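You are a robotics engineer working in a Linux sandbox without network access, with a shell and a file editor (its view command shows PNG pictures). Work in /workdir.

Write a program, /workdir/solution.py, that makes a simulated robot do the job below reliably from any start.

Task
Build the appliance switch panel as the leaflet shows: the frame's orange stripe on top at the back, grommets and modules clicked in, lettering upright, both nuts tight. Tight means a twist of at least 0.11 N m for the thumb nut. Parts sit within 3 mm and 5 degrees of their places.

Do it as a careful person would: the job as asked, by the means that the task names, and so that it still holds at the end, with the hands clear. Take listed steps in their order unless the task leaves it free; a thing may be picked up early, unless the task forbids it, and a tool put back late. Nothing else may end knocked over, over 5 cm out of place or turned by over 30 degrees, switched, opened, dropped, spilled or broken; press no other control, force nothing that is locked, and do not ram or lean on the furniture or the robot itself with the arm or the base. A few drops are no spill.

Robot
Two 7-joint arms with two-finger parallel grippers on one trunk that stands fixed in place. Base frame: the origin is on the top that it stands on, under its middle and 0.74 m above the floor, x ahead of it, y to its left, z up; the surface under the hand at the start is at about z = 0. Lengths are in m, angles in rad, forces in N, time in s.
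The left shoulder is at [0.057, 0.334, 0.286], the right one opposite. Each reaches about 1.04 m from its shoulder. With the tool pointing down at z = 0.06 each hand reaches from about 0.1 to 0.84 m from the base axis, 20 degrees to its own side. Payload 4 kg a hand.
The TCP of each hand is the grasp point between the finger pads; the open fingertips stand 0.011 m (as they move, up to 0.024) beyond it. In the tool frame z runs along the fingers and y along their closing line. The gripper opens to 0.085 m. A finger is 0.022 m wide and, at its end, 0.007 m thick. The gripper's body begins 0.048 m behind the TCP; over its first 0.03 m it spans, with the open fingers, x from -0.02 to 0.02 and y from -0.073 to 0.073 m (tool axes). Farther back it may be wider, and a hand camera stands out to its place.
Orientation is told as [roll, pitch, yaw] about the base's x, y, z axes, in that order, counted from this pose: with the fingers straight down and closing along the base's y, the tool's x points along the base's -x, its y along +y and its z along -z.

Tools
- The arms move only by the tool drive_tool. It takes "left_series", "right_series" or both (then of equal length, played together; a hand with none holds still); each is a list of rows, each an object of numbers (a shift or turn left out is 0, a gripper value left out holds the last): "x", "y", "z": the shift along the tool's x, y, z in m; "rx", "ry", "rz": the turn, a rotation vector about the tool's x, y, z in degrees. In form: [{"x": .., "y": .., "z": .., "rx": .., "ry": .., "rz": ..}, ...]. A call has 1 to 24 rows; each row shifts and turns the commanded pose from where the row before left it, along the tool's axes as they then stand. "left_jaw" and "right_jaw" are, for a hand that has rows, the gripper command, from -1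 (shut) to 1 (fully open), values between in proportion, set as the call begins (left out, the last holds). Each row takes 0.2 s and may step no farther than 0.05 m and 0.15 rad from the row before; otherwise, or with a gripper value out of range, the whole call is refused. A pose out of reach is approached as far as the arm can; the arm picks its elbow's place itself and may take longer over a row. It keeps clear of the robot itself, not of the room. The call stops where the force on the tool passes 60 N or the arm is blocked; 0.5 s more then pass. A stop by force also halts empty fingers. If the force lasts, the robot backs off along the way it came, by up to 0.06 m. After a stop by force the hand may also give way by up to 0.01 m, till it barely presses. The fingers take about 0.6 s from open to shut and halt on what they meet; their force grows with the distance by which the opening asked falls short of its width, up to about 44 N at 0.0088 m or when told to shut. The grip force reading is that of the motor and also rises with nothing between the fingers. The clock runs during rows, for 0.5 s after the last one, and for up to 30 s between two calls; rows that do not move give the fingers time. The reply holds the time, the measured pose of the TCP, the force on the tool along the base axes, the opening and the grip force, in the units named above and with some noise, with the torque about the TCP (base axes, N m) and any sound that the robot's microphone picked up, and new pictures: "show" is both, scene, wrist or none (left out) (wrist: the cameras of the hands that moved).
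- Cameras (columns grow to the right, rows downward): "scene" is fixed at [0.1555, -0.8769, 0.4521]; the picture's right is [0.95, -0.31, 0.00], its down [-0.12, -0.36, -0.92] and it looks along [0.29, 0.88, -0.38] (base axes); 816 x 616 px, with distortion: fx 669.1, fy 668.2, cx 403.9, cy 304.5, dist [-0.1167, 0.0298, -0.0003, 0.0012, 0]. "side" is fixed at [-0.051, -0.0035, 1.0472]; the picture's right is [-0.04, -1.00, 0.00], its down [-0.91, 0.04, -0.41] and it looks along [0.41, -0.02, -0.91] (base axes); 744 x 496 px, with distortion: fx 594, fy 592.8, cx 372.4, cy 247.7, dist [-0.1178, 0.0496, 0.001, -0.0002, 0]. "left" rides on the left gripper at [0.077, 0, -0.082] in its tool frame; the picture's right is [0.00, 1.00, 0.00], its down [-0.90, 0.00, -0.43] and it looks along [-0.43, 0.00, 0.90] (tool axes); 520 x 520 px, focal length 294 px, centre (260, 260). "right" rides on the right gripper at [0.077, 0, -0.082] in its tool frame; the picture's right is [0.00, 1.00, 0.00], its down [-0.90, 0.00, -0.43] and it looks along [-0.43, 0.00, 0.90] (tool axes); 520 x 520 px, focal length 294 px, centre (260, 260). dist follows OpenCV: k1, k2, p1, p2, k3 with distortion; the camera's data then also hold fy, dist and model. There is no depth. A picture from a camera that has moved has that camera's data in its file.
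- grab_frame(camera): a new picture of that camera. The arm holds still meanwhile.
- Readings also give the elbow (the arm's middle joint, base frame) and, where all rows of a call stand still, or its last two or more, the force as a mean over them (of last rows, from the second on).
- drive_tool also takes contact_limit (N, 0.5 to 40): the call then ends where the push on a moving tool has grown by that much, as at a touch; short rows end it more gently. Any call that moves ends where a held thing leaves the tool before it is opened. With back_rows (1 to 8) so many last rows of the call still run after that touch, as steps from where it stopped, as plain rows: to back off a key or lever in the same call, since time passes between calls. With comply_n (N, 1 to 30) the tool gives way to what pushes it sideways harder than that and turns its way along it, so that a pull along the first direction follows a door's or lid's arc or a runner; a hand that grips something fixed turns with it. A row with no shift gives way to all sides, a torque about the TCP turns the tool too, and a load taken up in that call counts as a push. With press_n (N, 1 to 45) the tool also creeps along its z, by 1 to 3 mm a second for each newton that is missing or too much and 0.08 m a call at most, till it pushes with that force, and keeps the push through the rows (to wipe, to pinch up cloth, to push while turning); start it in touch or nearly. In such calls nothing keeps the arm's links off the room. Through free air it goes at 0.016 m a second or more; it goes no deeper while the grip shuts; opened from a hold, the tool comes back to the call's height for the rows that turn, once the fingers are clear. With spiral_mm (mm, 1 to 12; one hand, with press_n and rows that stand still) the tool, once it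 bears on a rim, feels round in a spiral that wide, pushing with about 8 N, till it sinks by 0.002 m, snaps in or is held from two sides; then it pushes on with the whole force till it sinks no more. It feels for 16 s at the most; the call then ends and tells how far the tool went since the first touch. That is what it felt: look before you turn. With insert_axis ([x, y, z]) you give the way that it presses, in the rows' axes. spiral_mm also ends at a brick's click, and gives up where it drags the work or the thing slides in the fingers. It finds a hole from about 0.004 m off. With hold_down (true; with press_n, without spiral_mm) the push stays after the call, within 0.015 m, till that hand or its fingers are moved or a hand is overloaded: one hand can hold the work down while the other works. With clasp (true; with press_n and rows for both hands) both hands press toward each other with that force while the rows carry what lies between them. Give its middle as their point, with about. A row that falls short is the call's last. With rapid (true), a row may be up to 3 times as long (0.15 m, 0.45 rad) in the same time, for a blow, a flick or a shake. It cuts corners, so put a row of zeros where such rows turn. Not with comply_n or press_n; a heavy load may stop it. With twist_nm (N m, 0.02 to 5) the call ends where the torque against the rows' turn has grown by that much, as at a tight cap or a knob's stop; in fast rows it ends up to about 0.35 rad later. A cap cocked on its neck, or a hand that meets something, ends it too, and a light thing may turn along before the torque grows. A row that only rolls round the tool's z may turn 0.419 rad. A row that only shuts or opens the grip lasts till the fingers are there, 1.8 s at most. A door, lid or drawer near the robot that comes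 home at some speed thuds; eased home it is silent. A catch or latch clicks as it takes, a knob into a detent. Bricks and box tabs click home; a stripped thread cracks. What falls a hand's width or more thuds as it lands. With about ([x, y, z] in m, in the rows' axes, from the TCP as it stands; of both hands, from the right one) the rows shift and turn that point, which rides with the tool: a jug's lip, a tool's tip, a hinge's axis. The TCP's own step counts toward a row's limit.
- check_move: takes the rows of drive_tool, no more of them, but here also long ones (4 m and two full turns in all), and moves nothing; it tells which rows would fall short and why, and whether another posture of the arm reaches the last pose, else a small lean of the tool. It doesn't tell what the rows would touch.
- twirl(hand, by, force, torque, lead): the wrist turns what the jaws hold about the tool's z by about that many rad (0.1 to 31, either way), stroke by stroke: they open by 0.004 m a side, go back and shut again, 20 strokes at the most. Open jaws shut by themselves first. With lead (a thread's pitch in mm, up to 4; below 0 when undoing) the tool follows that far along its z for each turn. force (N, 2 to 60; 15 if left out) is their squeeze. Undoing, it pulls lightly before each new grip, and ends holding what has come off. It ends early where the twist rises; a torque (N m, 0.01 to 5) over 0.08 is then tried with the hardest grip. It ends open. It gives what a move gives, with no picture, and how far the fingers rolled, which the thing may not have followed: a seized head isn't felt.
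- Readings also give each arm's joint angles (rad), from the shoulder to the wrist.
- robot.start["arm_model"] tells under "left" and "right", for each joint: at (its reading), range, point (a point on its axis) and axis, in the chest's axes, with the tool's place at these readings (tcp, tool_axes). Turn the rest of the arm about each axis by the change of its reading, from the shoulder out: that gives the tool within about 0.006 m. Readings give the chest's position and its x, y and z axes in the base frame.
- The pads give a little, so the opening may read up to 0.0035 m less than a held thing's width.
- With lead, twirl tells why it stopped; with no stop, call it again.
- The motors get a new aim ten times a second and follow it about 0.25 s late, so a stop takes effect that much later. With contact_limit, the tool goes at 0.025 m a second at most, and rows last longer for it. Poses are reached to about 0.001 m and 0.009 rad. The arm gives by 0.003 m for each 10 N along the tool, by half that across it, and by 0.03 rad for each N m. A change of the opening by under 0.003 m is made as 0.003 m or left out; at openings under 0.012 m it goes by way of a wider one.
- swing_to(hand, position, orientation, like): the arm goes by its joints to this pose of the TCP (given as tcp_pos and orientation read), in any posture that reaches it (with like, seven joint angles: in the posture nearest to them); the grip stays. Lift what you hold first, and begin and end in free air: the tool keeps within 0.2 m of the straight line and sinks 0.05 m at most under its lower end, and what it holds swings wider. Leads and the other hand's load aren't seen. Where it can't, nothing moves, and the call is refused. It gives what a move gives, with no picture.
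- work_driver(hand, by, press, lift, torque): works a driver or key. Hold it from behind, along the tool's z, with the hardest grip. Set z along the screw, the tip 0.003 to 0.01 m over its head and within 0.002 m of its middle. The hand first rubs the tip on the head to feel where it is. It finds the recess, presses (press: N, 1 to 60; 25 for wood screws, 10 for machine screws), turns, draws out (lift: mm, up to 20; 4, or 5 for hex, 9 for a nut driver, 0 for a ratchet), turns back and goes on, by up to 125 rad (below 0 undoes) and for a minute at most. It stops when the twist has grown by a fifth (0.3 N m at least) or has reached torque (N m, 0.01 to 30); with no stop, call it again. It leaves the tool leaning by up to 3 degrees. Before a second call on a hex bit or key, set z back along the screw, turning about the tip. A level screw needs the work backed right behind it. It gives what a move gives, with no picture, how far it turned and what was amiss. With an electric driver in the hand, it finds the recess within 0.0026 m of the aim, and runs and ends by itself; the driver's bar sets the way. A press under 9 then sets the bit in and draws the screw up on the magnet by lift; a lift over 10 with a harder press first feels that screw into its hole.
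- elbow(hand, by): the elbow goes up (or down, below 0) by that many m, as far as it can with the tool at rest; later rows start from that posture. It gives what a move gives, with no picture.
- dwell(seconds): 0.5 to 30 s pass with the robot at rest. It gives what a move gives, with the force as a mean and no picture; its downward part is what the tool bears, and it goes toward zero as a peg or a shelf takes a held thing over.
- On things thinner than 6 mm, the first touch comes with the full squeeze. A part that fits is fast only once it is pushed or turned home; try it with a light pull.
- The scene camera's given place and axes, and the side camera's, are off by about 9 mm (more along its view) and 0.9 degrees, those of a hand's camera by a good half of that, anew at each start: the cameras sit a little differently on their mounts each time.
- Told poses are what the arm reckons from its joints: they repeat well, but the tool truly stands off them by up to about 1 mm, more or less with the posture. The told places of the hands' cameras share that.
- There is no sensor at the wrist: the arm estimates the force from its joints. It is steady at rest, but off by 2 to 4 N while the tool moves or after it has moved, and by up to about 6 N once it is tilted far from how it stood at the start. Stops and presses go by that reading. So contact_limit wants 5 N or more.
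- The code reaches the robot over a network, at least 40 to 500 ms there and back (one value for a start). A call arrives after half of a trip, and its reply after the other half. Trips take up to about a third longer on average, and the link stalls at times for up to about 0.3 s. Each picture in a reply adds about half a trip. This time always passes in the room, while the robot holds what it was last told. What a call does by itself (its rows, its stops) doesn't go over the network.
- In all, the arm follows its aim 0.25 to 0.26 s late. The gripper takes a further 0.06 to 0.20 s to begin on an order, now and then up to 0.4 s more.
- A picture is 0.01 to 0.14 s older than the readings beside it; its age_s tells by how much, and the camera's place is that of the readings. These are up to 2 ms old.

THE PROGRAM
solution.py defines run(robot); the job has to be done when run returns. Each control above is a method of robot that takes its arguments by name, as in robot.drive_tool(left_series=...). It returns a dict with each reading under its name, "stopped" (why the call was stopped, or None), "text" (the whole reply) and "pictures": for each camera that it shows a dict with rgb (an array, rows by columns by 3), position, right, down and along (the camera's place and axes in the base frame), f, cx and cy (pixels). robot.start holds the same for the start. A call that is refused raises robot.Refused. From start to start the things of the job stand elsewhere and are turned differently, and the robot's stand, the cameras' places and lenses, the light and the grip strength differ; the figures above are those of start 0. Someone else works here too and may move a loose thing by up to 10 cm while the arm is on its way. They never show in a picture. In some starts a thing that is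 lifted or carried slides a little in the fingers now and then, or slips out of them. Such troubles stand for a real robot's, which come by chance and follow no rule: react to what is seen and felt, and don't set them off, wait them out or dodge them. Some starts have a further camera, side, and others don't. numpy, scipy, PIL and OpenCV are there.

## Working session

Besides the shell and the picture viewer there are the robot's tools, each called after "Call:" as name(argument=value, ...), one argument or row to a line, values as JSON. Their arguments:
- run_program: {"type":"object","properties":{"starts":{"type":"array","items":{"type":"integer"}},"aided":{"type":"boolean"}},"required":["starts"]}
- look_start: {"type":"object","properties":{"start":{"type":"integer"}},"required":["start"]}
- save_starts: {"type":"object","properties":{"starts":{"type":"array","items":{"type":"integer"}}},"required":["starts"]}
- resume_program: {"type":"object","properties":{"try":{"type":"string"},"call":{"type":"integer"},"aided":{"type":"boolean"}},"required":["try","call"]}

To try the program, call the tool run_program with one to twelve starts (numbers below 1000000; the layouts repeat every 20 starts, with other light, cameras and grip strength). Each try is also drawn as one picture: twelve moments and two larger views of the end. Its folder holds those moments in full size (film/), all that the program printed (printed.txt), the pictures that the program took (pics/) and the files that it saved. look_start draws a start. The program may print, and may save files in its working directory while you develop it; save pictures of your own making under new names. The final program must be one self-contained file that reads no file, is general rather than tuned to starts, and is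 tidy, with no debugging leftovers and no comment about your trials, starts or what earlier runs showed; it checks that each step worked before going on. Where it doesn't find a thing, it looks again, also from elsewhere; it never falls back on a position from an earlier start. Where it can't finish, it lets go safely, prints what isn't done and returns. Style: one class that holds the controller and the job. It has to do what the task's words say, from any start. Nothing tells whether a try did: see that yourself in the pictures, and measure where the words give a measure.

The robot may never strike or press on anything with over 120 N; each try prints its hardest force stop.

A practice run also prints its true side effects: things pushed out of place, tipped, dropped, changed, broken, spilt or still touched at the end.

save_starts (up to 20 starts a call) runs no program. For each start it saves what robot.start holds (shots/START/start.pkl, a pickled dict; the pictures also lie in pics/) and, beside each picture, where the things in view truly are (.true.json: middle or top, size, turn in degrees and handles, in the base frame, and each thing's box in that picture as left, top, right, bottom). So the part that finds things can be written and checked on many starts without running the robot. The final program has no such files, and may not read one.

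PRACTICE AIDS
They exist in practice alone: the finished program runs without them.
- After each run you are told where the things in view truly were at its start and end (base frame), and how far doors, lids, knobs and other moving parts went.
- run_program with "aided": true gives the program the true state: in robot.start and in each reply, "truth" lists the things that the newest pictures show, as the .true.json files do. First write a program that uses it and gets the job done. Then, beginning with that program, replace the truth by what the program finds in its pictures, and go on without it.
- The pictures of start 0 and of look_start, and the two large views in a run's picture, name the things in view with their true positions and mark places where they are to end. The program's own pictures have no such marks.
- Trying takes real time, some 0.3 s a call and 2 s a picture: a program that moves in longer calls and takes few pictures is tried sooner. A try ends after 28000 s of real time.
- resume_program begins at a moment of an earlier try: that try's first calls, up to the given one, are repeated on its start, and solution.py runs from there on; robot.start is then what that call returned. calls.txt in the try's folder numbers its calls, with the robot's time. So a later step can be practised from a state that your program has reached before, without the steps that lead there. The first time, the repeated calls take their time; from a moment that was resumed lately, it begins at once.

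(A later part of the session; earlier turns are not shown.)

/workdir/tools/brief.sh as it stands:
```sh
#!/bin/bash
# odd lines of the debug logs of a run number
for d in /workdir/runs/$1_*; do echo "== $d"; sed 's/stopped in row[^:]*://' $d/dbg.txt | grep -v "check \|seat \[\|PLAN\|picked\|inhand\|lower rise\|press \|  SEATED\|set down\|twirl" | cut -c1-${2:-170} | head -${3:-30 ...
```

Call:
run_program(
  starts=[2,5,9,13,15,16,17,18,19,20,21,23],
)

```text
start 2: the program ran to its end; ended at 1972 s after 960 calls; force stops 0; side effects: none; picture: runs/025_start2/film.png
truly, at the start (base frame, m): grid frame middle [0.225, -0.238, 0.018], turned -85.0 degrees; brown fuse carrier middle [0.376, 0.099, 0.016], turned 35.0 degrees; red fuse carrier middle [0.189, 0.51, 0.016], turned -94.0 degrees; brown fuse carrier middle [0.139, 0.288, 0.016], turned 55.0 degrees; red fuse carrier middle [0.465, 0.23, 0.016], turned -32.0 degrees; brass cover plate middle [0.401, -0.193, 0.017], turned -93.0 degrees; cable grommet middle [0.168, -0.099, 0.009], turned 15.0 degrees; cable grommet middle [0.245, -0.13, 0.009], turned 24.0 degrees; blue rocker module middle [0.442, 0.143, 0.012], turned 87.0 degrees; fuse module middle [0.327, 0.195, 0.012], turned 19.0 degrees; yellow rocker module middle [0.448, 0.426, 0.012], turned 67.0 degrees; fuse module middle [0.247, 0.283, 0.012], turned 10.0 degrees; green rocker module middle [0.401, 0.209, 0.012], turned 9.0 degrees; fuse module middle [0.324, 0.317, 0.012], turned 147.0 degrees; black rocker module middle [0.412, 0.315, 0.012], turned 17.0 degrees; fuse module middle [0.349, 0.413, 0.012], turned 53.0 degrees
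truly, at the end (base frame, m): grid frame middle [0.265, 0.06, 0.062], turned -90.0 degrees; brown fuse carrier middle [0.235, 0.046, 0.076], turned 90.0 degrees; red fuse carrier middle [0.234, 0.021, 0.076], turned -91.0 degrees; brown fuse carrier middle [0.235, 0.099, 0.076], turned 88.0 degrees; red fuse carrier middle [0.235, 0.073, 0.076], turned -90.0 degrees; brass cover plate middle [0.265, 0.06, 0.067], turned -90.0 degrees; cable grommet middle [0.265, 0.086, 0.024], turned 101.0 degrees; cable grommet middle [0.265, 0.034, 0.024], turned 111.0 degrees; blue rocker module middle [0.297, 0.098, 0.064], turned -90.0 degrees; fuse module middle [0.234, 0.021, 0.062], turned -90.0 degrees; yellow rocker module middle [0.296, 0.072, 0.064], turned -90.0 degrees; fuse module middle [0.234, 0.047, 0.062], turned 90.0 degrees; green rocker module middle [0.296, 0.046, 0.064], turned -91.0 degrees; fuse module middle [0.235, 0.099, 0.062], turned 90.0 degrees; black rocker module middle [0.296, 0.02, 0.064], turned -90.0 degrees; fuse module middle [0.234, 0.073, 0.062], turned -90.0 degrees
fitted 18

start 5: the program ran to its end; ended at 1757 s after 908 calls; force stops 0; side effects: none; picture: runs/025_start5/film.png
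truly, at the start (base frame, m): grid frame middle [0.207, -0.269, 0.016], turned -91.0 degrees; brown fuse carrier middle [0.434, 0.404, 0.016], turned 53.0 degrees; red fuse carrier middle [0.126, -0.086, 0.016], turned 44.0 degrees; brown fuse carrier middle [0.103, 0.066, 0.016], turned 79.0 degrees; red fuse carrier middle [0.111, -0.041, 0.016], turned -46.0 degrees; brass cover plate middle [0.386, -0.232, 0.015], turned -89.0 degrees; cable grommet middle [0.062, -0.059, 0.009], turned 179.0 degrees; cable grommet middle [0.259, -0.161, 0.009], turned 32.0 degrees; blue rocker module middle [0.435, 0.102, 0.02], turned -115.0 degrees; fuse module middle [0.2, 0.125, 0.012], turned 12.0 degrees; yellow rocker module middle [0.394, 0.325, 0.012], turned -167.0 degrees; fuse module middle [0.34, 0.131, 0.018], turned -56.0 degrees; green rocker module middle [0.402, 0.041, 0.012], turned -81.0 degrees; fuse module middle [0.328, 0.219, 0.012], turned 82.0 degrees; black rocker module middle [0.418, 0.175, 0.012], turned -133.0 degrees; fuse module middle [0.297, 0.292, 0.012], turned 131.0 degrees
truly, at the end (base frame, m): grid frame middle [0.266, -0.039, 0.062], turned -90.0 degrees; brown fuse carrier middle [0.234, -0.052, 0.076], turned -91.0 degrees; red fuse carrier middle [0.235, -0.026, 0.076], turned -91.0 degrees; brown fuse carrier middle [0.234, 0.0, 0.076], turned 89.0 degrees; red fuse carrier middle [0.234, -0.078, 0.076], turned 88.0 degrees; brass cover plate middle [0.266, -0.04, 0.067], turned 90.0 degrees; cable grommet middle [0.265, -0.066, 0.024], turned 56.0 degrees; cable grommet middle [0.265, -0.014, 0.024], turned 28.0 degrees; blue rocker module middle [0.297, 0.0, 0.064], turned -90.0 degrees; fuse module middle [0.235, -0.052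, 0.062], turned -90.0 degrees; yellow rocker module middle [0.297, -0.026, 0.064], turned -90.0 degrees; fuse module middle [0.235, 0.0, 0.062], turned -90.0 degrees; green rocker module middle [0.297, -0.052, 0.064], turned -91.0 degrees; fuse module middle [0.235, -0.078, 0.062], turned -90.0 degrees; black rocker module middle [0.297, -0.078, 0.064], turned -90.0 degrees; fuse module middle [0.235, -0.026, 0.062], turned -90.0 degrees
fitted 18

start 9: the program ran to its end; ended at 1743 s after 971 calls; force stops 0; side effects: none; picture: runs/025_start9/film.png
truly, at the start (base frame, m): grid frame middle [0.446, -0.294, 0.018], turned -51.0 degrees; brown fuse carrier middle [0.339, 0.104, 0.016], turned -170.0 degrees; red fuse carrier middle [-0.075, 0.093, 0.016], turned -101.0 degrees; brown fuse carrier middle [0.214, 0.035, 0.016], turned 3.0 degrees; red fuse carrier middle [0.208, 0.315, 0.016], turned -23.0 degrees; brass cover plate middle [0.562, -0.138, 0.017], turned -45.0 degrees; cable grommet middle [0.375, -0.188, 0.009], turned 167.0 degrees; cable grommet middle [0.324, -0.225, 0.009], turned -57.0 degrees; blue rocker module middle [0.265, 0.238, 0.012], turned -147.0 degrees; fuse module middle [0.102, 0.041, 0.012], turned -57.0 degrees; yellow rocker module middle [0.012, 0.195, 0.02], turned -37.0 degrees; fuse module middle [0.13, 0.114, 0.018], turned -44.0 degrees; green rocker module middle [0.283, 0.137, 0.012], turned -104.0 degrees; fuse module middle [0.097, 0.165, 0.012], turned 126.0 degrees; black rocker module middle [0.149, 0.199, 0.02], turned -35.0 degrees; fuse module middle [0.033, 0.111, 0.012], turned 95.0 degrees
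truly, at the end (base frame, m): grid frame middle [0.286, -0.052, 0.062], turned -45.0 degrees; brown fuse carrier middle [0.237, -0.047, 0.076], turned 135.0 degrees; red fuse carrier middle [0.255, -0.065, 0.076], turned 135.0 degrees; brown fuse carrier middle [0.274, -0.083, 0.076], turned -44.0 degrees; red fuse carrier middle [0.208, 0.315, 0.016], turned -23.0 degrees; brass cover plate middle [0.562, -0.138, 0.017], turned -45.0 degrees; cable grommet middle [0.268, -0.035, 0.024], turned 124.0 degrees; cable grommet middle [0.305, -0.071, 0.024], turned -100.0 degrees; blue rocker module middle [0.281, -0.003, 0.064], turned -45.0 degrees; fuse module middle [0.292, -0.102, 0.062], turned 134.0 degrees; yellow rocker module middle [0.299, -0.021, 0.064], turned -45.0 degrees; fuse module middle [0.237, -0.046, 0.062], turned -44.0 degrees; green rocker module middle [0.317, -0.039, 0.064], turned -45.0 degrees; fuse module middle [0.255, -0.065, 0.062], turned -45.0 degrees; black rocker module middle [0.336, -0.058, 0.064], turned -45.0 degrees; fuse module middle [0.274, -0.083, 0.062], turned 136.0 degrees
fitted 13

start 13: the program ran to its end; ended at 1945 s after 949 calls; force stops 0; side effects: none; picture: runs/025_start13/film.png
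truly, at the start (base frame, m): grid frame middle [0.231, -0.193, 0.018], turned -87.0 degrees; brown fuse carrier middle [0.11, 0.183, 0.016], turned -64.0 degrees; red fuse carrier middle [0.282, 0.395, 0.016], turned 51.0 degrees; brown fuse carrier middle [0.19, 0.048, 0.016], turned -43.0 degrees; red fuse carrier middle [0.463, 0.365, 0.016], turned 128.0 degrees; brass cover plate middle [0.451, -0.141, 0.017], turned -88.0 degrees; cable grommet middle [0.223, -0.023, 0.009], turned -31.0 degrees; cable grommet middle [0.321, -0.043, 0.009], turned -49.0 degrees; blue rocker module middle [0.43, 0.29, 0.012], turned 112.0 degrees; fuse module middle [0.22, 0.281, 0.012], turned -154.0 degrees; yellow rocker module middle [0.447, 0.435, 0.012], turned -76.0 degrees; fuse module middle [0.352, 0.275, 0.018], turned -59.0 degrees; green rocker module middle [0.449, 0.186, 0.012], turned -73.0 degrees; fuse module middle [0.296, 0.343, 0.018], turned -109.0 degrees; black rocker module middle [0.399, 0.363, 0.02], turned -72.0 degrees; fuse module middle [0.18, 0.403, 0.012], turned 81.0 degrees
truly, at the end (base frame, m): grid frame middle [0.316, 0.111, 0.062], turned -90.0 degrees; brown fuse carrier middle [0.285, 0.098, 0.076], turned -90.0 degrees; red fuse carrier middle [0.285, 0.072, 0.076], turned 90.0 degrees; brown fuse carrier middle [0.284, 0.149, 0.076], turned -90.0 degrees; red fuse carrier middle [0.284, 0.124, 0.076], turned 90.0 degrees; brass cover plate middle [0.316, 0.11, 0.067], turned -90.0 degrees; cable grommet middle [0.315, 0.084, 0.024], turned 32.0 degrees; cable grommet middle [0.315, 0.136, 0.024], turned -139.0 degrees; blue rocker module middle [0.347, 0.15, 0.064], turned -90.0 degrees; fuse module middle [0.285, 0.072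, 0.062], turned 90.0 degrees; yellow rocker module middle [0.347, 0.124, 0.064], turned -90.0 degrees; fuse module middle [0.285, 0.15, 0.062], turned -90.0 degrees; green rocker module middle [0.347, 0.098, 0.064], turned -90.0 degrees; fuse module middle [0.285, 0.124, 0.062], turned -90.0 degrees; black rocker module middle [0.347, 0.072, 0.064], turned -90.0 degrees; fuse module middle [0.285, 0.098, 0.062], turned 90.0 degrees
fitted 18

start 15: the program ran to its end; ended at 1496 s after 710 calls; force stops 0; side effects: none; picture: runs/025_start15/film.png
truly, at the start (base frame, m): grid frame middle [0.191, -0.181, 0.014], turned -100.0 degrees; brown fuse carrier middle [0.506, 0.181, 0.016], turned -105.0 degrees; red fuse carrier middle [0.507, 0.248, 0.016], turned 144.0 degrees; brown fuse carrier middle [0.364, -0.032, 0.016], turned 153.0 degrees; red fuse carrier middle [0.213, 0.319, 0.016], turned 169.0 degrees; brass cover plate middle [0.447, -0.148, 0.017], turned -90.0 degrees; cable grommet middle [0.093, 0.066, 0.009], turned 144.0 degrees; cable grommet middle [0.3, -0.043, 0.009], turned 91.0 degrees; blue rocker module middle [0.496, 0.31, 0.02], turned -126.0 degrees; fuse module middle [0.255, 0.261, 0.012], turned -56.0 degrees; yellow rocker module middle [0.511, 0.41, 0.02], turned -88.0 degrees; fuse module middle [0.328, 0.293, 0.012], turned -64.0 degrees; green rocker module middle [0.423, 0.292, 0.02], turned -112.0 degrees; fuse module middle [0.196, 0.393, 0.012], turned -108.0 degrees; black rocker module middle [0.432, 0.37, 0.02], turned -128.0 degrees; fuse module middle [0.359, 0.492, 0.012], turned -94.0 degrees
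truly, at the end (base frame, m): grid frame middle [0.315, 0.109, 0.062], turned -90.0 degrees; brown fuse carrier middle [0.284, 0.097, 0.076], turned -89.0 degrees; red fuse carrier middle [0.284, 0.122, 0.076], turned 90.0 degrees; brown fuse carrier middle [0.284, 0.148, 0.076], turned 89.0 degrees; red fuse carrier middle [0.285, 0.07, 0.076], turned -90.0 degrees; brass cover plate middle [0.315, 0.109, 0.067], turned -90.0 degrees; cable grommet middle [0.315, 0.136, 0.024], turned -124.0 degrees; cable grommet middle [0.315, 0.084, 0.024], turned 6.0 degrees; blue rocker module middle [0.346, 0.148, 0.064], turned -90.0 degrees; fuse module middle [0.284, 0.097, 0.062], turned -90.0 degrees; yellow rocker module middle [0.346, 0.122, 0.064], turned -90.0 degrees; fuse module middle [0.284, 0.071, 0.062], turned -90.0 degrees; green rocker module middle [0.346, 0.096, 0.064], turned -90.0 degrees; fuse module middle [0.284, 0.123, 0.062], turned 90.0 degrees; black rocker module middle [0.346, 0.07, 0.064], turned -90.0 degrees; fuse module middle [0.284, 0.149, 0.062], turned 90.0 degrees
fitted 18

start 16: the program ran to its end; ended at 1605 s after 765 calls; force stops 0; side effects: none; picture: runs/025_start16/film.png
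truly, at the start (base frame, m): grid frame middle [0.319, -0.16, 0.018], turned -84.0 degrees; brown fuse carrier middle [0.219, 0.024, 0.016], turned -34.0 degrees; red fuse carrier middle [0.473, 0.069, 0.016], turned 169.0 degrees; brown fuse carrier middle [0.487, 0.13, 0.016], turned -14.0 degrees; red fuse carrier middle [0.527, 0.084, 0.016], turned -36.0 degrees; brass cover plate middle [0.497, -0.147, 0.017], turned -100.0 degrees; cable grommet middle [0.185, 0.086, 0.009], turned -35.0 degrees; cable grommet middle [0.295, -0.024, 0.009], turned 5.0 degrees; blue rocker module middle [0.545, 0.341, 0.012], turned 121.0 degrees; fuse module middle [0.333, 0.256, 0.012], turned -85.0 degrees; yellow rocker module middle [0.449, 0.47, 0.012], turned 37.0 degrees; fuse module middle [0.396, 0.312, 0.012], turned -86.0 degrees; green rocker module middle [0.471, 0.303, 0.012], turned 35.0 degrees; fuse module middle [0.247, 0.355, 0.012], turned 157.0 degrees; black rocker module middle [0.464, 0.387, 0.012], turned 149.0 degrees; fuse module middle [0.274, 0.508, 0.012], turned 104.0 degrees
truly, at the end (base frame, m): grid frame middle [0.365, 0.111, 0.062], turned -90.0 degrees; brown fuse carrier middle [0.334, 0.15, 0.076], turned -91.0 degrees; red fuse carrier middle [0.334, 0.072, 0.076], turned 90.0 degrees; brown fuse carrier middle [0.335, 0.098, 0.076], turned -90.0 degrees; red fuse carrier middle [0.335, 0.124, 0.076], turned -90.0 degrees; brass cover plate middle [0.366, 0.11, 0.067], turned -90.0 degrees; cable grommet middle [0.365, 0.084, 0.024], turned 53.0 degrees; cable grommet middle [0.365, 0.136, 0.024], turned 33.0 degrees; blue rocker module middle [0.397, 0.149, 0.064], turned -90.0 degrees; fuse module middle [0.334, 0.098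, 0.062], turned -90.0 degrees; yellow rocker module middle [0.397, 0.123, 0.064], turned -90.0 degrees; fuse module middle [0.335, 0.15, 0.062], turned -90.0 degrees; green rocker module middle [0.396, 0.097, 0.064], turned -90.0 degrees; fuse module middle [0.335, 0.124, 0.062], turned 90.0 degrees; black rocker module middle [0.396, 0.071, 0.064], turned -90.0 degrees; fuse module middle [0.334, 0.072, 0.062], turned -90.0 degrees
fitted 18

start 17: the program ran to its end; ended at 1403 s after 761 calls; force stops 0; side effects: none; picture: runs/025_start17/film.png
truly, at the start (base frame, m): grid frame middle [0.325, -0.285, 0.018], turned -78.0 degrees; brown fuse carrier middle [0.565, 0.158, 0.016], turned 24.0 degrees; red fuse carrier middle [0.323, 0.315, 0.016], turned 10.0 degrees; brown fuse carrier middle [0.536, 0.019, 0.016], turned 124.0 degrees; red fuse carrier middle [0.329, 0.404, 0.016], turned 78.0 degrees; brass cover plate middle [0.498, -0.24, 0.017], turned -89.0 degrees; cable grommet middle [0.195, -0.006, 0.009], turned -83.0 degrees; cable grommet middle [0.386, -0.167, 0.009], turned -179.0 degrees; blue rocker module middle [0.347, 0.157, 0.02], turned -120.0 degrees; fuse module middle [0.449, 0.142, 0.012], turned -125.0 degrees; yellow rocker module middle [0.418, 0.359, 0.02], turned -124.0 degrees; fuse module middle [0.325, 0.255, 0.018], turned -111.0 degrees; green rocker module middle [0.483, 0.212, 0.012], turned -36.0 degrees; fuse module middle [0.394, 0.28, 0.012], turned 27.0 degrees; black rocker module middle [0.477, 0.29, 0.012], turned -120.0 degrees; fuse module middle [0.23, 0.267, 0.012], turned 154.0 degrees
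truly, at the end (base frame, m): grid frame middle [0.366, 0.01, 0.062], turned -90.0 degrees; brown fuse carrier middle [0.565, 0.158, 0.016], turned 24.0 degrees; red fuse carrier middle [0.323, 0.315, 0.016], turned 10.0 degrees; brown fuse carrier middle [0.335, 0.049, 0.076], turned 90.0 degrees; red fuse carrier middle [0.335, 0.023, 0.076], turned 90.0 degrees; brass cover plate middle [0.498, -0.24, 0.017], turned -89.0 degrees; cable grommet middle [0.365, -0.016, 0.024], turned 7.0 degrees; cable grommet middle [0.365, 0.036, 0.024], turned 105.0 degrees; blue rocker module middle [0.397, 0.049, 0.064], turned -90.0 degrees; fuse module middle [0.335, 0.023, 0.062], turned -90.0 degrees; yellow rocker module middle [0.397, 0.023, 0.064], turned -90.0 degrees; fuse module middle [0.335, 0.049, 0.062], turned -90.0 degrees; green rocker module middle [0.397, -0.003, 0.064], turned -90.0 degrees; fuse module middle [0.334, -0.029, 0.062], turned -90.0 degrees; black rocker module middle [0.396, -0.029, 0.064], turned -90.0 degrees; fuse module middle [0.335, -0.003, 0.062], turned -90.0 degrees
fitted 12

start 18: the program ran to its end; ended at 1466 s after 707 calls; force stops 0; side effects: none; picture: runs/025_start18/film.png
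truly, at the start (base frame, m): grid frame middle [0.295, -0.304, 0.018], turned -118.0 degrees; brown fuse carrier middle [0.567, 0.078, 0.016], turned -24.0 degrees; red fuse carrier middle [0.142, 0.216, 0.016], turned 62.0 degrees; brown fuse carrier middle [0.267, 0.33, 0.016], turned 23.0 degrees; red fuse carrier middle [0.295, 0.239, 0.016], turned 118.0 degrees; brass cover plate middle [0.49, -0.237, 0.017], turned -95.0 degrees; cable grommet middle [0.174, -0.092, 0.009], turned 80.0 degrees; cable grommet middle [0.325, -0.13, 0.009], turned -174.0 degrees; blue rocker module middle [0.495, 0.198, 0.02], turned -81.0 degrees; fuse module middle [0.326, 0.171, 0.018], turned -97.0 degrees; yellow rocker module middle [0.488, 0.363, 0.02], turned -110.0 degrees; fuse module middle [0.429, 0.211, 0.018], turned -124.0 degrees; green rocker module middle [0.491, 0.082, 0.012], turned 45.0 degrees; fuse module middle [0.349, 0.282, 0.012], turned 7.0 degrees; black rocker module middle [0.472, 0.288, 0.012], turned -126.0 degrees; fuse module middle [0.411, 0.375, 0.012], turned 141.0 degrees
truly, at the end (base frame, m): grid frame middle [0.365, 0.01, 0.062], turned -90.0 degrees; brown fuse carrier middle [0.334, 0.049, 0.076], turned -90.0 degrees; red fuse carrier middle [0.334, -0.029, 0.076], turned 90.0 degrees; brown fuse carrier middle [0.335, -0.003, 0.076], turned 89.0 degrees; red fuse carrier middle [0.334, 0.023, 0.076], turned 89.0 degrees; brass cover plate middle [0.366, 0.011, 0.067], turned -90.0 degrees; cable grommet middle [0.365, -0.016, 0.024], turned -11.0 degrees; cable grommet middle [0.365, 0.036, 0.024], turned 98.0 degrees; blue rocker module middle [0.397, 0.049, 0.064], turned -90.0 degrees; fuse module middle [0.335, 0.023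, 0.062], turned -90.0 degrees; yellow rocker module middle [0.397, 0.023, 0.064], turned -91.0 degrees; fuse module middle [0.335, 0.049, 0.062], turned -90.0 degrees; green rocker module middle [0.396, -0.003, 0.064], turned -90.0 degrees; fuse module middle [0.334, -0.029, 0.062], turned -90.0 degrees; black rocker module middle [0.396, -0.029, 0.064], turned -90.0 degrees; fuse module middle [0.334, -0.003, 0.062], turned 89.0 degrees
fitted 18

start 19: the program ran to its end; ended at 2162 s after 1228 calls; force stops 0; side effects: none; picture: runs/025_start19/film.png
truly, at the start (base frame, m): grid frame middle [0.213, -0.286, 0.018], turned -94.0 degrees; brown fuse carrier middle [0.113, 0.133, 0.016], turned -86.0 degrees; red fuse carrier middle [0.05, 0.209, 0.016], turned -147.0 degrees; brown fuse carrier middle [0.096, -0.026, 0.016], turned -60.0 degrees; red fuse carrier middle [0.455, 0.164, 0.016], turned 135.0 degrees; brass cover plate middle [0.404, -0.249, 0.017], turned -80.0 degrees; cable grommet middle [0.165, -0.134, 0.009], turned -140.0 degrees; cable grommet middle [0.367, -0.114, 0.009], turned -131.0 degrees; blue rocker module middle [0.43, 0.237, 0.02], turned -116.0 degrees; fuse module middle [0.228, 0.197, 0.012], turned 2.0 degrees; yellow rocker module middle [0.517, 0.343, 0.012], turned -171.0 degrees; fuse module middle [0.151, 0.244, 0.012], turned 98.0 degrees; green rocker module middle [0.373, 0.179, 0.02], turned -94.0 degrees; fuse module middle [0.283, 0.276, 0.012], turned 163.0 degrees; black rocker module middle [0.425, 0.293, 0.02], turned -92.0 degrees; fuse module middle [0.296, 0.428, 0.012], turned -11.0 degrees
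truly, at the end (base frame, m): grid frame middle [0.265, 0.011, 0.062], turned -90.0 degrees; brown fuse carrier middle [0.234, 0.05, 0.076], turned -91.0 degrees; red fuse carrier middle [0.235, 0.024, 0.076], turned -90.0 degrees; brown fuse carrier middle [0.234, -0.002, 0.076], turned -91.0 degrees; red fuse carrier middle [0.234, -0.028, 0.076], turned -91.0 degrees; brass cover plate middle [0.266, 0.01, 0.067], turned -90.0 degrees; cable grommet middle [0.265, -0.016, 0.024], turned -133.0 degrees; blue rocker module middle [0.297, 0.05, 0.064], turned -90.0 degrees; fuse module middle [0.234, -0.028, 0.062], turned -90.0 degrees; yellow rocker module middle [0.296, 0.024, 0.064], turned -90.0 degrees; fuse module middle [0.234, 0.024, 0.062], turned 90.0 degrees; green rocker module middle [0.296, -0.002, 0.064], turned -91.0 degrees; fuse module middle [0.235, 0.05, 0.062], turned 90.0 degrees; black rocker module middle [0.296, -0.028, 0.064], turned -90.0 degrees; fuse module middle [0.234, -0.002, 0.062], turned -90.0 degrees; thumb nut middle [0.265, -0.05, 0.081], turned 63.0 degrees
fitted 18

start 20: the program ran to its end; ended at 1474 s after 794 calls; force stops 1, the hardest at 60 N; side effects: none; picture: runs/025_start20/film.png
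truly, at the start (base frame, m): grid frame middle [0.297, -0.343, 0.018], turned -78.0 degrees; brown fuse carrier middle [0.148, 0.065, 0.016], turned 52.0 degrees; red fuse carrier middle [0.299, 0.072, 0.016], turned 131.0 degrees; brown fuse carrier middle [0.49, 0.094, 0.016], turned 65.0 degrees; red fuse carrier middle [0.548, 0.296, 0.016], turned -3.0 degrees; brass cover plate middle [0.5, -0.295, 0.017], turned -90.0 degrees; cable grommet middle [0.348, -0.17, 0.009], turned -145.0 degrees; cable grommet middle [0.328, -0.229, 0.009], turned 110.0 degrees; blue rocker module middle [0.545, 0.143, 0.012], turned 5.0 degrees; fuse module middle [0.378, 0.101, 0.018], turned -72.0 degrees; yellow rocker module middle [0.519, 0.396, 0.012], turned 102.0 degrees; fuse module middle [0.355, 0.167, 0.012], turned 67.0 degrees; green rocker module middle [0.464, 0.164, 0.02], turned -109.0 degrees; fuse module middle [0.281, 0.193, 0.012], turned 1.0 degrees; black rocker module middle [0.546, 0.231, 0.012], turned 165.0 degrees; fuse module middle [0.446, 0.231, 0.012], turned -164.0 degrees
truly, at the end (base frame, m): grid frame middle [0.365, -0.04, 0.062], turned -90.0 degrees; brown fuse carrier middle [0.334, -0.053, 0.076], turned 90.0 degrees; red fuse carrier middle [0.334, -0.079, 0.076], turned 90.0 degrees; brown fuse carrier middle [0.334, -0.001, 0.076], turned 89.0 degrees; red fuse carrier middle [0.335, -0.027, 0.076], turned -91.0 degrees; brass cover plate middle [0.366, -0.04, 0.067], turned -90.0 degrees; cable grommet middle [0.365, -0.014, 0.024], turned -118.0 degrees; cable grommet middle [0.365, -0.066, 0.024], turned 27.0 degrees; blue rocker module middle [0.397, -0.001, 0.064], turned -90.0 degrees; fuse module middle [0.335,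 -0.001, 0.062], turned -90.0 degrees; yellow rocker module middle [0.396, -0.027, 0.064], turned -91.0 degrees; fuse module middle [0.334, -0.053, 0.062], turned 89.0 degrees; green rocker module middle [0.396, -0.053, 0.064], turned -91.0 degrees; fuse module middle [0.334, -0.079, 0.062], turned -90.0 degrees; black rocker module middle [0.396, -0.079, 0.064], turned -90.0 degrees; fuse module middle [0.334, -0.027, 0.062], turned -90.0 degrees
fitted 18

start 21: the program ran to its end; ended at 1657 s after 722 calls; force stops 0; side effects: none; picture: runs/025_start21/film.png
truly, at the start (base frame, m): grid frame middle [0.219, -0.233, 0.012], turned -74.0 degrees; brown fuse carrier middle [0.384, 0.44, 0.016], turned -49.0 degrees; red fuse carrier middle [0.179, 0.035, 0.016], turned 65.0 degrees; brown fuse carrier middle [0.509, 0.086, 0.016], turned 150.0 degrees; red fuse carrier middle [0.44, 0.329, 0.016], turned -73.0 degrees; brass cover plate middle [0.515, -0.2, 0.017], turned -81.0 degrees; cable grommet middle [0.393, -0.12, 0.009], turned 22.0 degrees; cable grommet middle [0.281, -0.1, 0.009], turned -95.0 degrees; blue rocker module middle [0.475, 0.271, 0.02], turned -107.0 degrees; fuse module middle [0.327, 0.225, 0.018], turned -94.0 degrees; yellow rocker module middle [0.546, 0.401, 0.012], turned 156.0 degrees; fuse module middle [0.312, 0.269, 0.018], turned -90.0 degrees; green rocker module middle [0.492, 0.207, 0.012], turned -115.0 degrees; fuse module middle [0.332, 0.346, 0.012], turned -77.0 degrees; black rocker module middle [0.46, 0.379, 0.02], turned -121.0 degrees; fuse module middle [0.5, 0.5, 0.012], turned 47.0 degrees
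truly, at the end (base frame, m): grid frame middle [0.365, 0.06, 0.062], turned -91.0 degrees; brown fuse carrier middle [0.334, 0.047, 0.076], turned -90.0 degrees; red fuse carrier middle [0.334, 0.022, 0.076], turned 90.0 degrees; brown fuse carrier middle [0.334, 0.099, 0.076], turned 90.0 degrees; red fuse carrier middle [0.335, 0.073, 0.076], turned -90.0 degrees; brass cover plate middle [0.365, 0.061, 0.067], turned -90.0 degrees; cable grommet middle [0.365, 0.086, 0.024], turned -68.0 degrees; cable grommet middle [0.365, 0.034, 0.024], turned 177.0 degrees; blue rocker module middle [0.397, 0.099, 0.064], turned -91.0 degrees; fuse module middle [0.335, 0.1, 0.062], turned -90.0 degrees; yellow rocker module middle [0.396, 0.073, 0.064], turned -90.0 degrees; fuse module middle [0.334, 0.074, 0.062], turned -90.0 degrees; green rocker module middle [0.396, 0.047, 0.064], turned -90.0 degrees; fuse module middle [0.334, 0.048, 0.062], turned -90.0 degrees; black rocker module middle [0.396, 0.021, 0.064], turned -91.0 degrees; fuse module middle [0.334, 0.022, 0.062], turned 89.0 degrees
fitted 18

start 23: the program ran to its end; ended at 1721 s after 893 calls; force stops 0; side effects: none; picture: runs/025_start23/film.png
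truly, at the start (base frame, m): grid frame middle [0.226, -0.289, 0.018], turned -89.0 degrees; brown fuse carrier middle [0.488, 0.343, 0.016], turned -74.0 degrees; red fuse carrier middle [0.197, 0.405, 0.016], turned 9.0 degrees; brown fuse carrier middle [0.531, 0.234, 0.016], turned -56.0 degrees; red fuse carrier middle [0.449, 0.059, 0.016], turned 19.0 degrees; brass cover plate middle [0.455, -0.246, 0.017], turned -91.0 degrees; cable grommet middle [0.208, -0.162, 0.009], turned -146.0 degrees; cable grommet middle [0.314, -0.146, 0.009], turned -59.0 degrees; blue rocker module middle [0.441, 0.215, 0.012], turned 18.0 degrees; fuse module middle [0.255, 0.184, 0.012], turned 138.0 degrees; yellow rocker module middle [0.374, 0.405, 0.012], turned 166.0 degrees; fuse module middle [0.233, 0.254, 0.012], turned 9.0 degrees; green rocker module middle [0.428, 0.145, 0.02], turned -82.0 degrees; fuse module middle [0.326, 0.222, 0.012], turned 133.0 degrees; black rocker module middle [0.428, 0.319, 0.02], turned -125.0 degrees; fuse module middle [0.357, 0.322, 0.012], turned -51.0 degrees
truly, at the end (base frame, m): grid frame middle [0.315, 0.011, 0.062], turned -91.0 degrees; brown fuse carrier middle [0.285, 0.05, 0.076], turned -91.0 degrees; red fuse carrier middle [0.284, 0.024, 0.076], turned -90.0 degrees; brown fuse carrier middle [0.284, -0.001, 0.076], turned -91.0 degrees; red fuse carrier middle [0.284, -0.028, 0.076], turned 89.0 degrees; brass cover plate middle [0.315, 0.011, 0.067], turned -90.0 degrees; cable grommet middle [0.315, -0.016, 0.024], turned 125.0 degrees; cable grommet middle [0.315, 0.036, 0.024], turned -148.0 degrees; blue rocker module middle [0.347, 0.05, 0.064], turned -91.0 degrees; fuse module middle [0.284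, 0.024, 0.062], turned 89.0 degrees; yellow rocker module middle [0.346, 0.024, 0.064], turned -90.0 degrees; fuse module middle [0.284, -0.002, 0.062], turned -91.0 degrees; green rocker module middle [0.346, -0.002, 0.064], turned -90.0 degrees; fuse module middle [0.285, 0.05, 0.062], turned 89.0 degrees; black rocker module middle [0.346, -0.028, 0.064], turned -91.0 degrees; fuse module middle [0.284, -0.028, 0.062], turned -91.0 degrees
fitted 18
```

```bash
cd /workdir; rm -rf /tmp/src_025; cp -r src /tmp/src_025; tools/brief.sh 025 170 40
```

```text
== /workdir/runs/025_start13
 150 SURVEY 16 pics, panel [314.3 110.4  -0.2] [315.1 109.8  -0.2] missing {} real 572
 679   stop in cross  the held thing left the tool; the commanded pose is now the measured one
Trying again, since the fuse module slipped out of the fingers.
 710   hunt fuse module [344.5  64.8   0. ] False #48-52
 854   recovered fuse module [344.5  64.8   0. ] 0 ['fuse module@[181 420]^0.1 z11', 'fuse module@[ 547 -183]^0.1 z11']
1013   let go
1036   recovered fuse module [465.  20.   0.] 0 ['fuse module@[457  38]^0.1 z11']
1153   pushed home 
1203   pushed home 
Trying again, since the brown carrier looked different from close by.
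1307   pushed home 
1401   pushed home 
The panel is built.
1945 END fitted 18 pics 104 real 2421 cpu 201
== /workdir/runs/025_start15
 174 SURVEY 17 pics, panel [314.4 110.    0.3] [315.3 110.3  -0.3] missing {} real 538
 794   pushed home 
 848   pushed home 
 891   pushed home 
 950   pushed home 
1427   stop in  the grip shut on nothing
The panel is built.
1496 END fitted 18 pics 74 real 1978 cpu 117
== /workdir/runs/025_start16
 171 SURVEY 17 pics, panel [365.5 110.5  -1.2] [364.7 109.8   0. ] missing {} real 647
 934   pushed home 
 973   pushed home 
1008   pushed home 
1049   pushed home 
The panel is built.
1605 END fitted 18 pics 78 real 2182 cpu 134
== /workdir/runs/025_start17
 189 SURVEY 18 pics, panel [365.4  10.9  -0.3] [365.2  10.3  -0.3] missing {} real 650
 313   stop in cross  the held thing left the tool; the commanded pose is now the measured one
Trying again, since the blue rocker slipped out of the fingers.
 348   hunt blue rocker [361.7 130.5   0. ] False #26-30
 382   recovered blue rocker [361.7 130.5   0. ] 0 ['blue rocker@[175 176]^0.1 z11']
 873   stop in cross  the held thing left the tool; the commanded pose is now the measured one
Trying again, since the fuse module slipped out of the fingers.
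 898   recovered fuse module [335.7 220.5   0. ] 0 ['fuse module@[342 268]^0.1 z11']
1002   pushed home 
1049   pushed home 
1051   NOT SEATED [0.1 0.2 4.2] [0.1 1.4 0.1] e0.58 #68
Trying again, since the red carrier does not sit as it should.
1086   hunt red carrier [334.8  22.9   0. ] False #69-73
1214   hunt red carrier [ 498.1 -239.2    0. ] False #83-87
1258   hunt red carrier [334.8  22.9   0. ] False #88-92
1381   hunt red carrier [ 498.1 -239.2    0. ] False #102-106
Stopped, since the red carrier was not found. Not fitted: red carrier, brown carrier, red carrier, cover, nut, nut
1403 END fitted 12 pics 107 real 2055 cpu 353
== /workdir/runs/025_start18
 132 SURVEY 13 pics, panel [365.    9.3  -0.5] [365.3  10.4  -0.8] missing {} real 578
 734   pushed home 
 816   pushed home 
 861   pushed home 
 921   stop in push_home  the force on the tool changed by as much as was asked; the commanded pose now l
 923   pushed home 
The panel is built.
1466 END fitted 18 pics 73 real 2050 cpu 120
== /workdir/runs/025_start19
 247 SURVEY 18 pics, panel [264.8   9.8  -0.4] [264.9  10.3  -0.2] missing {} real 683
Trying again, since the fuse module looked different from close by.
Trying again, since the fuse module looked different from close by.
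Trying again, since the fuse module was not where it had been seen.
 841   recovered fuse module [280.3 195.    0. ] 0 ['fuse module@[308 195]^0.1 z11']
Trying again, since the fuse module was not where it had been seen.
1035   recovered fuse module [285.7 195.    0. ] 0 ['fuse module@[308 196]^0.1 z11']
1180   pushed home 
Trying again, since the red carrier would not go into its seat.
Trying again, since the red carrier looked different from close by.
1270   no route right [ 44.9 205.8 109. ] [ 0.3  0.2 -0.9] [ 1.2  0.8  0.2  1.3 -0.1  1.1  0.7]
Trying again, since the right hand found no way to the red carrier.
1331   pushed home 
Trying again, since the brown carrier was not where it had been seen.
1366   hunt brown carrier [ 96.4 -26.    0. ] False #104-108
1393   swing off right [ 0.8 -0.   0.5  2.2 -0.   0.9  0.2] [ 0.2  0.   0.   2.1 -0.   0.9  0.3] [ 0.8 -0.   0.6  2.2 -0.   0.9  0.3]
1463   recovered brown carrier [ 96.4 -26.    0. ] 0 ['brown carrier@[ 96 -26]^1.0 z0']
1499   pushed home 
1626   pushed home 
The panel is built.
2162 END fitted 18 pics 133 real 2675 cpu 206
== /workdir/runs/025_start2
 120 SURVEY 12 pics, panel [264.3  59.8  -0.5] [264.7  59.8  -0.3] missing {} real 406
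Trying again, since the frame was not where it had been seen.
 224   recovered frame [ 253.7 -239.5    0. ] 0 ['frame@[ 224 -238]^1.0 z13']
Trying again, since the frame was not where it had been seen.
 275   recovered frame [ 254.6 -234.9    0. ] 0 ['frame@[ 224 -238]^1.0 z14']
Trying again, since the frame was not where it had been seen.
 328   recovered frame [ 196.3 -240.6    0. ] 0 ['frame@[ 224 -238]^1.0 z14']
 852   stop in cross  the held thing left the tool; the commanded pose is now the measured one
Trying again, since the fuse module slipped out of the fingers.
 874   recovered fuse module [425.8 159.3   0. ] 0 ['fuse module@[343 201]^0.1 z11', 'fuse module@[413 149]^0.1 z11']
1114   stop in cross  the held thing left the tool; the commanded pose is now the measured one
Trying again, since the brown carrier slipped out of the fingers.
1138   recovered brown carrier [289.8 229.2   0. ] 0 ['brown carrier@[375  99]^1.0 z0', 'brown carrier@[292 233]^1.0 z0']
1186   pushed home 
1234   pushed home 
Trying again, since the brown carrier was not where it had been seen.
1267   hunt brown carrier [375.5  98.5   0. ] True #72-76
1267   recovered brown carrier [375.5  98.5   0. ] 0 ['brown carrier@[375  99]^1.0 z0']
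1346   pushed home 
1418   pushed home 
The panel is built.
1971 END fitted 18 pics 97 real 2290 cpu 130
== /workdir/runs/025_start20
 166 SURVEY 17 pics, panel [363.2 -38.6   0.8] [364.1 -40.4  -0. ] missing {} real 663
Trying again, since the fingers did not close on the grommet as they should.
Trying again, since the grommet was not where it had been seen.
 230   recovered grommet [ 326.8 -227.6    0. ] 0 ['grommet@[ 384 -241]^1.0 z0']
 839   pushed home 
 888   pushed home 
 942   pushed home 
 978   pushed home 
The panel is built.
1474 END fitted 18 pics 80 real 2048 cpu 152
== /workdir/runs/025_start21
 202 SURVEY 17 pics, panel [365.4  61.1  -0.6] [365.5  60.   -0. ] missing {} real 624
 900   pushed home 
 960   pushed home 
1008   pushed home 
1059   pushed home 
The panel is built.
1656 END fitted 18 pics 74 real 2122 cpu 117
== /workdir/runs/025_start23
 176 SURVEY 18 pics, panel [315.2  10.2  -0.1] [314.7   9.9   0.1] missing {} real 658
 884   pushed home 
 917   pushed home 
 920   NOT SEATED [-0.3  0.1  3.6] [-0.1  1.1 -0.3] e0.59 #64
Trying again, since the red carrier does not sit as it should.
 948   hunt red carrier [284.4  23.5   0. ] True #65-69
 948   recovered red carrier [284.4  23.5   0. ] 0 ['red carrier@[196 406]^1.0 z-0', 'red carrier@[284  47]^-0.0 z86']
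Trying again, since the red carrier looked different from close by.
1078   pushed home 
1120   pushed home 
1182   pushed home 
The panel is built.
1721 END fitted 18 pics 95 real 2334 cpu 204
== /workdir/runs/025_start5
   0   no route right [388.9  -1.8 342.9] [-0.2  0.  -1. ] [-0.8  0.6 -1.5  1.5  0.6  1.6  2.5]
   0   no route right [338.2 -48.9 342.9] [ 0.   0.2 -1. ] [-0.8  0.6 -1.5  1.5  0.6  1.6  2.5]
   0   no route right [341.8  48.9 342.9] [ 0.  -0.2 -1. ] [-0.8  0.6 -1.5  1.5  0.6  1.6  2.5]
 195   swing off left [ 0.6 -0.   0.5  2.2 -0.   0.8  0.1] [ 0.   0.   0.   2.2 -0.   0.9  0.1] [ 0.6  0.   0.6  2.2 -0.   0.9  0.1]
 260 SURVEY 18 pics, panel [265.6 -39.5  -0.8] [266.1 -39.5  -1.1] missing {} real 725
 558   stop in cross  the held thing left the tool; the commanded pose is now the measured one
 558   heard in cross thud
Trying again, since the green rocker slipped out of the fingers.
 562   recovered green rocker [ 491.7 -158.7    0. ] 0 ['green rocker@[ 505 -304]^0.1 z11']
 665   stop in cross  the held thing left the tool; the commanded pose is now the measured one
Trying again, since the black rocker slipped out of the fingers.
 675   recovered black rocker [430.6  92.5   0. ] 0 ['black rocker@[465  51]^0.1 z18']
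1076   pushed home 
1133   pushed home 
1172   pushed home 
1215   pushed home 
The panel is built.
1756 END fitted 18 pics 88 real 2303 cpu 151
== /workdir/runs/025_start9
  73   swing off left [-0.5 -0.  -0.6  2.5 -0.   0.7  2. ] [ 0.2 -0.   0.   2.5  0.   0.7  2. ] [-0.  -0.  -0.2  2.5 -0.   0.7  2. ]
 196   swing off left [ 0.5 -0.  -0.6  2.5 -0.   0.7  0.4] [ 1.3 -0.   0.   2.5  0.   0.7  0.4] [ 1.  -0.  -0.3  2.5 -0.   0.7  0.4]
 242 SURVEY 18 pics, panel [285.8 -52.9   0.7] [286.7 -53.7  -0.2] missing {} real 723
 304   swing off left [ 0.2 -0.  -0.7  2.4 -0.   0.7 -0.9] [ 1.1 -0.   0.   2.5  0.   0.7 -1.1] [ 0.8 -0.  -0.3  2.5 -0.   0.7 -1.1]
 344   pushed home snap
 671   swing off right [1.7 0.6 0.4 2.1 1.1 0.2 1.3] [ 1.4  0.6 -0.   2.1  1.9  0.4  0.6] [1.7 0.6 0.4 2.1 1.1 0.2 1.3]
 967   no route right [275.7 195.   88.6] [ 0.9 -0.  -0.4] [ 1.2  1.1 -0.2  1.1  0.3  1.3  0.3]
1066   pushed home 
1099   swing off left [ 0.9 -0.  -0.7  2.4 -0.   0.7  1.7] [ 1.7 -0.   0.   2.5  0.   0.7  1.8] [ 1.3 -0.  -0.4  2.5 -0.   0.7  1.8]
1118   swing off left [ 1.4  0.1 -0.7  2.4  0.1  0.7  2.6] [ 2.1 -0.   0.   2.5  0.   0.7  2.6] [ 1.7 -0.  -0.4  2.5 -0.   0.7  2.6]
1164   pushed home 
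1241   pushed home 
1242   NOT SEATED [-0.5  1.7  2.6] [-0.9  0.5  0.1] e0.61 #75
Trying again, since the brown carrier does not sit as it should.
1255   swing off left [-0.6 -0.1  0.6  2.5  0.   0.7 -0.3] [-1.3 -0.   0.   2.5  0.   0.7 -0.3] [-1.1 -0.   0.2  2.5  0.   0.7 -0.3]
1298   hunt brown carrier [273.  -84.4   0. ] False #76-80
1376   swing off left [ 0.8 -0.  -0.7  2.4 -0.   0.7  0.7] [ 1.7 -0.   0.   2.5  0.   0.7  0.7] [ 1.3 -0.  -0.3  2.5 -0.   0.7  0.7]
1395   swing off left [-0.4 -0.1  0.8  2.5  0.1  0.7  1.8] [-1.4 -0.   0.   2.5  0.   0.7  1.9] [-1.1 -0.   0.3  2.5  0.   0.7  1.9]
1454   hunt brown carrier [ 564.4 -141.9    0. ] False #90-94
1517   hunt brown carrier [273.  -84.4   0. ] False #95-99
1592   swing off left [-0.8 -0.  -0.6  2.5 -0.   0.7  0.2] [ 0.  -0.   0.   2.5  0.   0.7  0.1] [-0.2 -0.  -0.2  2.5 -0.   0.7  0.1]
1603   swing off left [ 1.6 -0.  -0.6  2.5 -0.   0.7 -1.5] [ 2.4 -0.   0.   2.5  0.   0.7 -1.6] [ 2.1 -0.  -0.3  2.5 -0.   0.7 -1.6]
1704   hunt brown carrier [ 564.4 -141.9    0. ] False #109-113
Stopped, since the brown carrier was not found. Not fitted: brown carrier, red carrier, cover, nut, nut
1743 END fitted 13 pics 114 real 2308 cpu 337
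```

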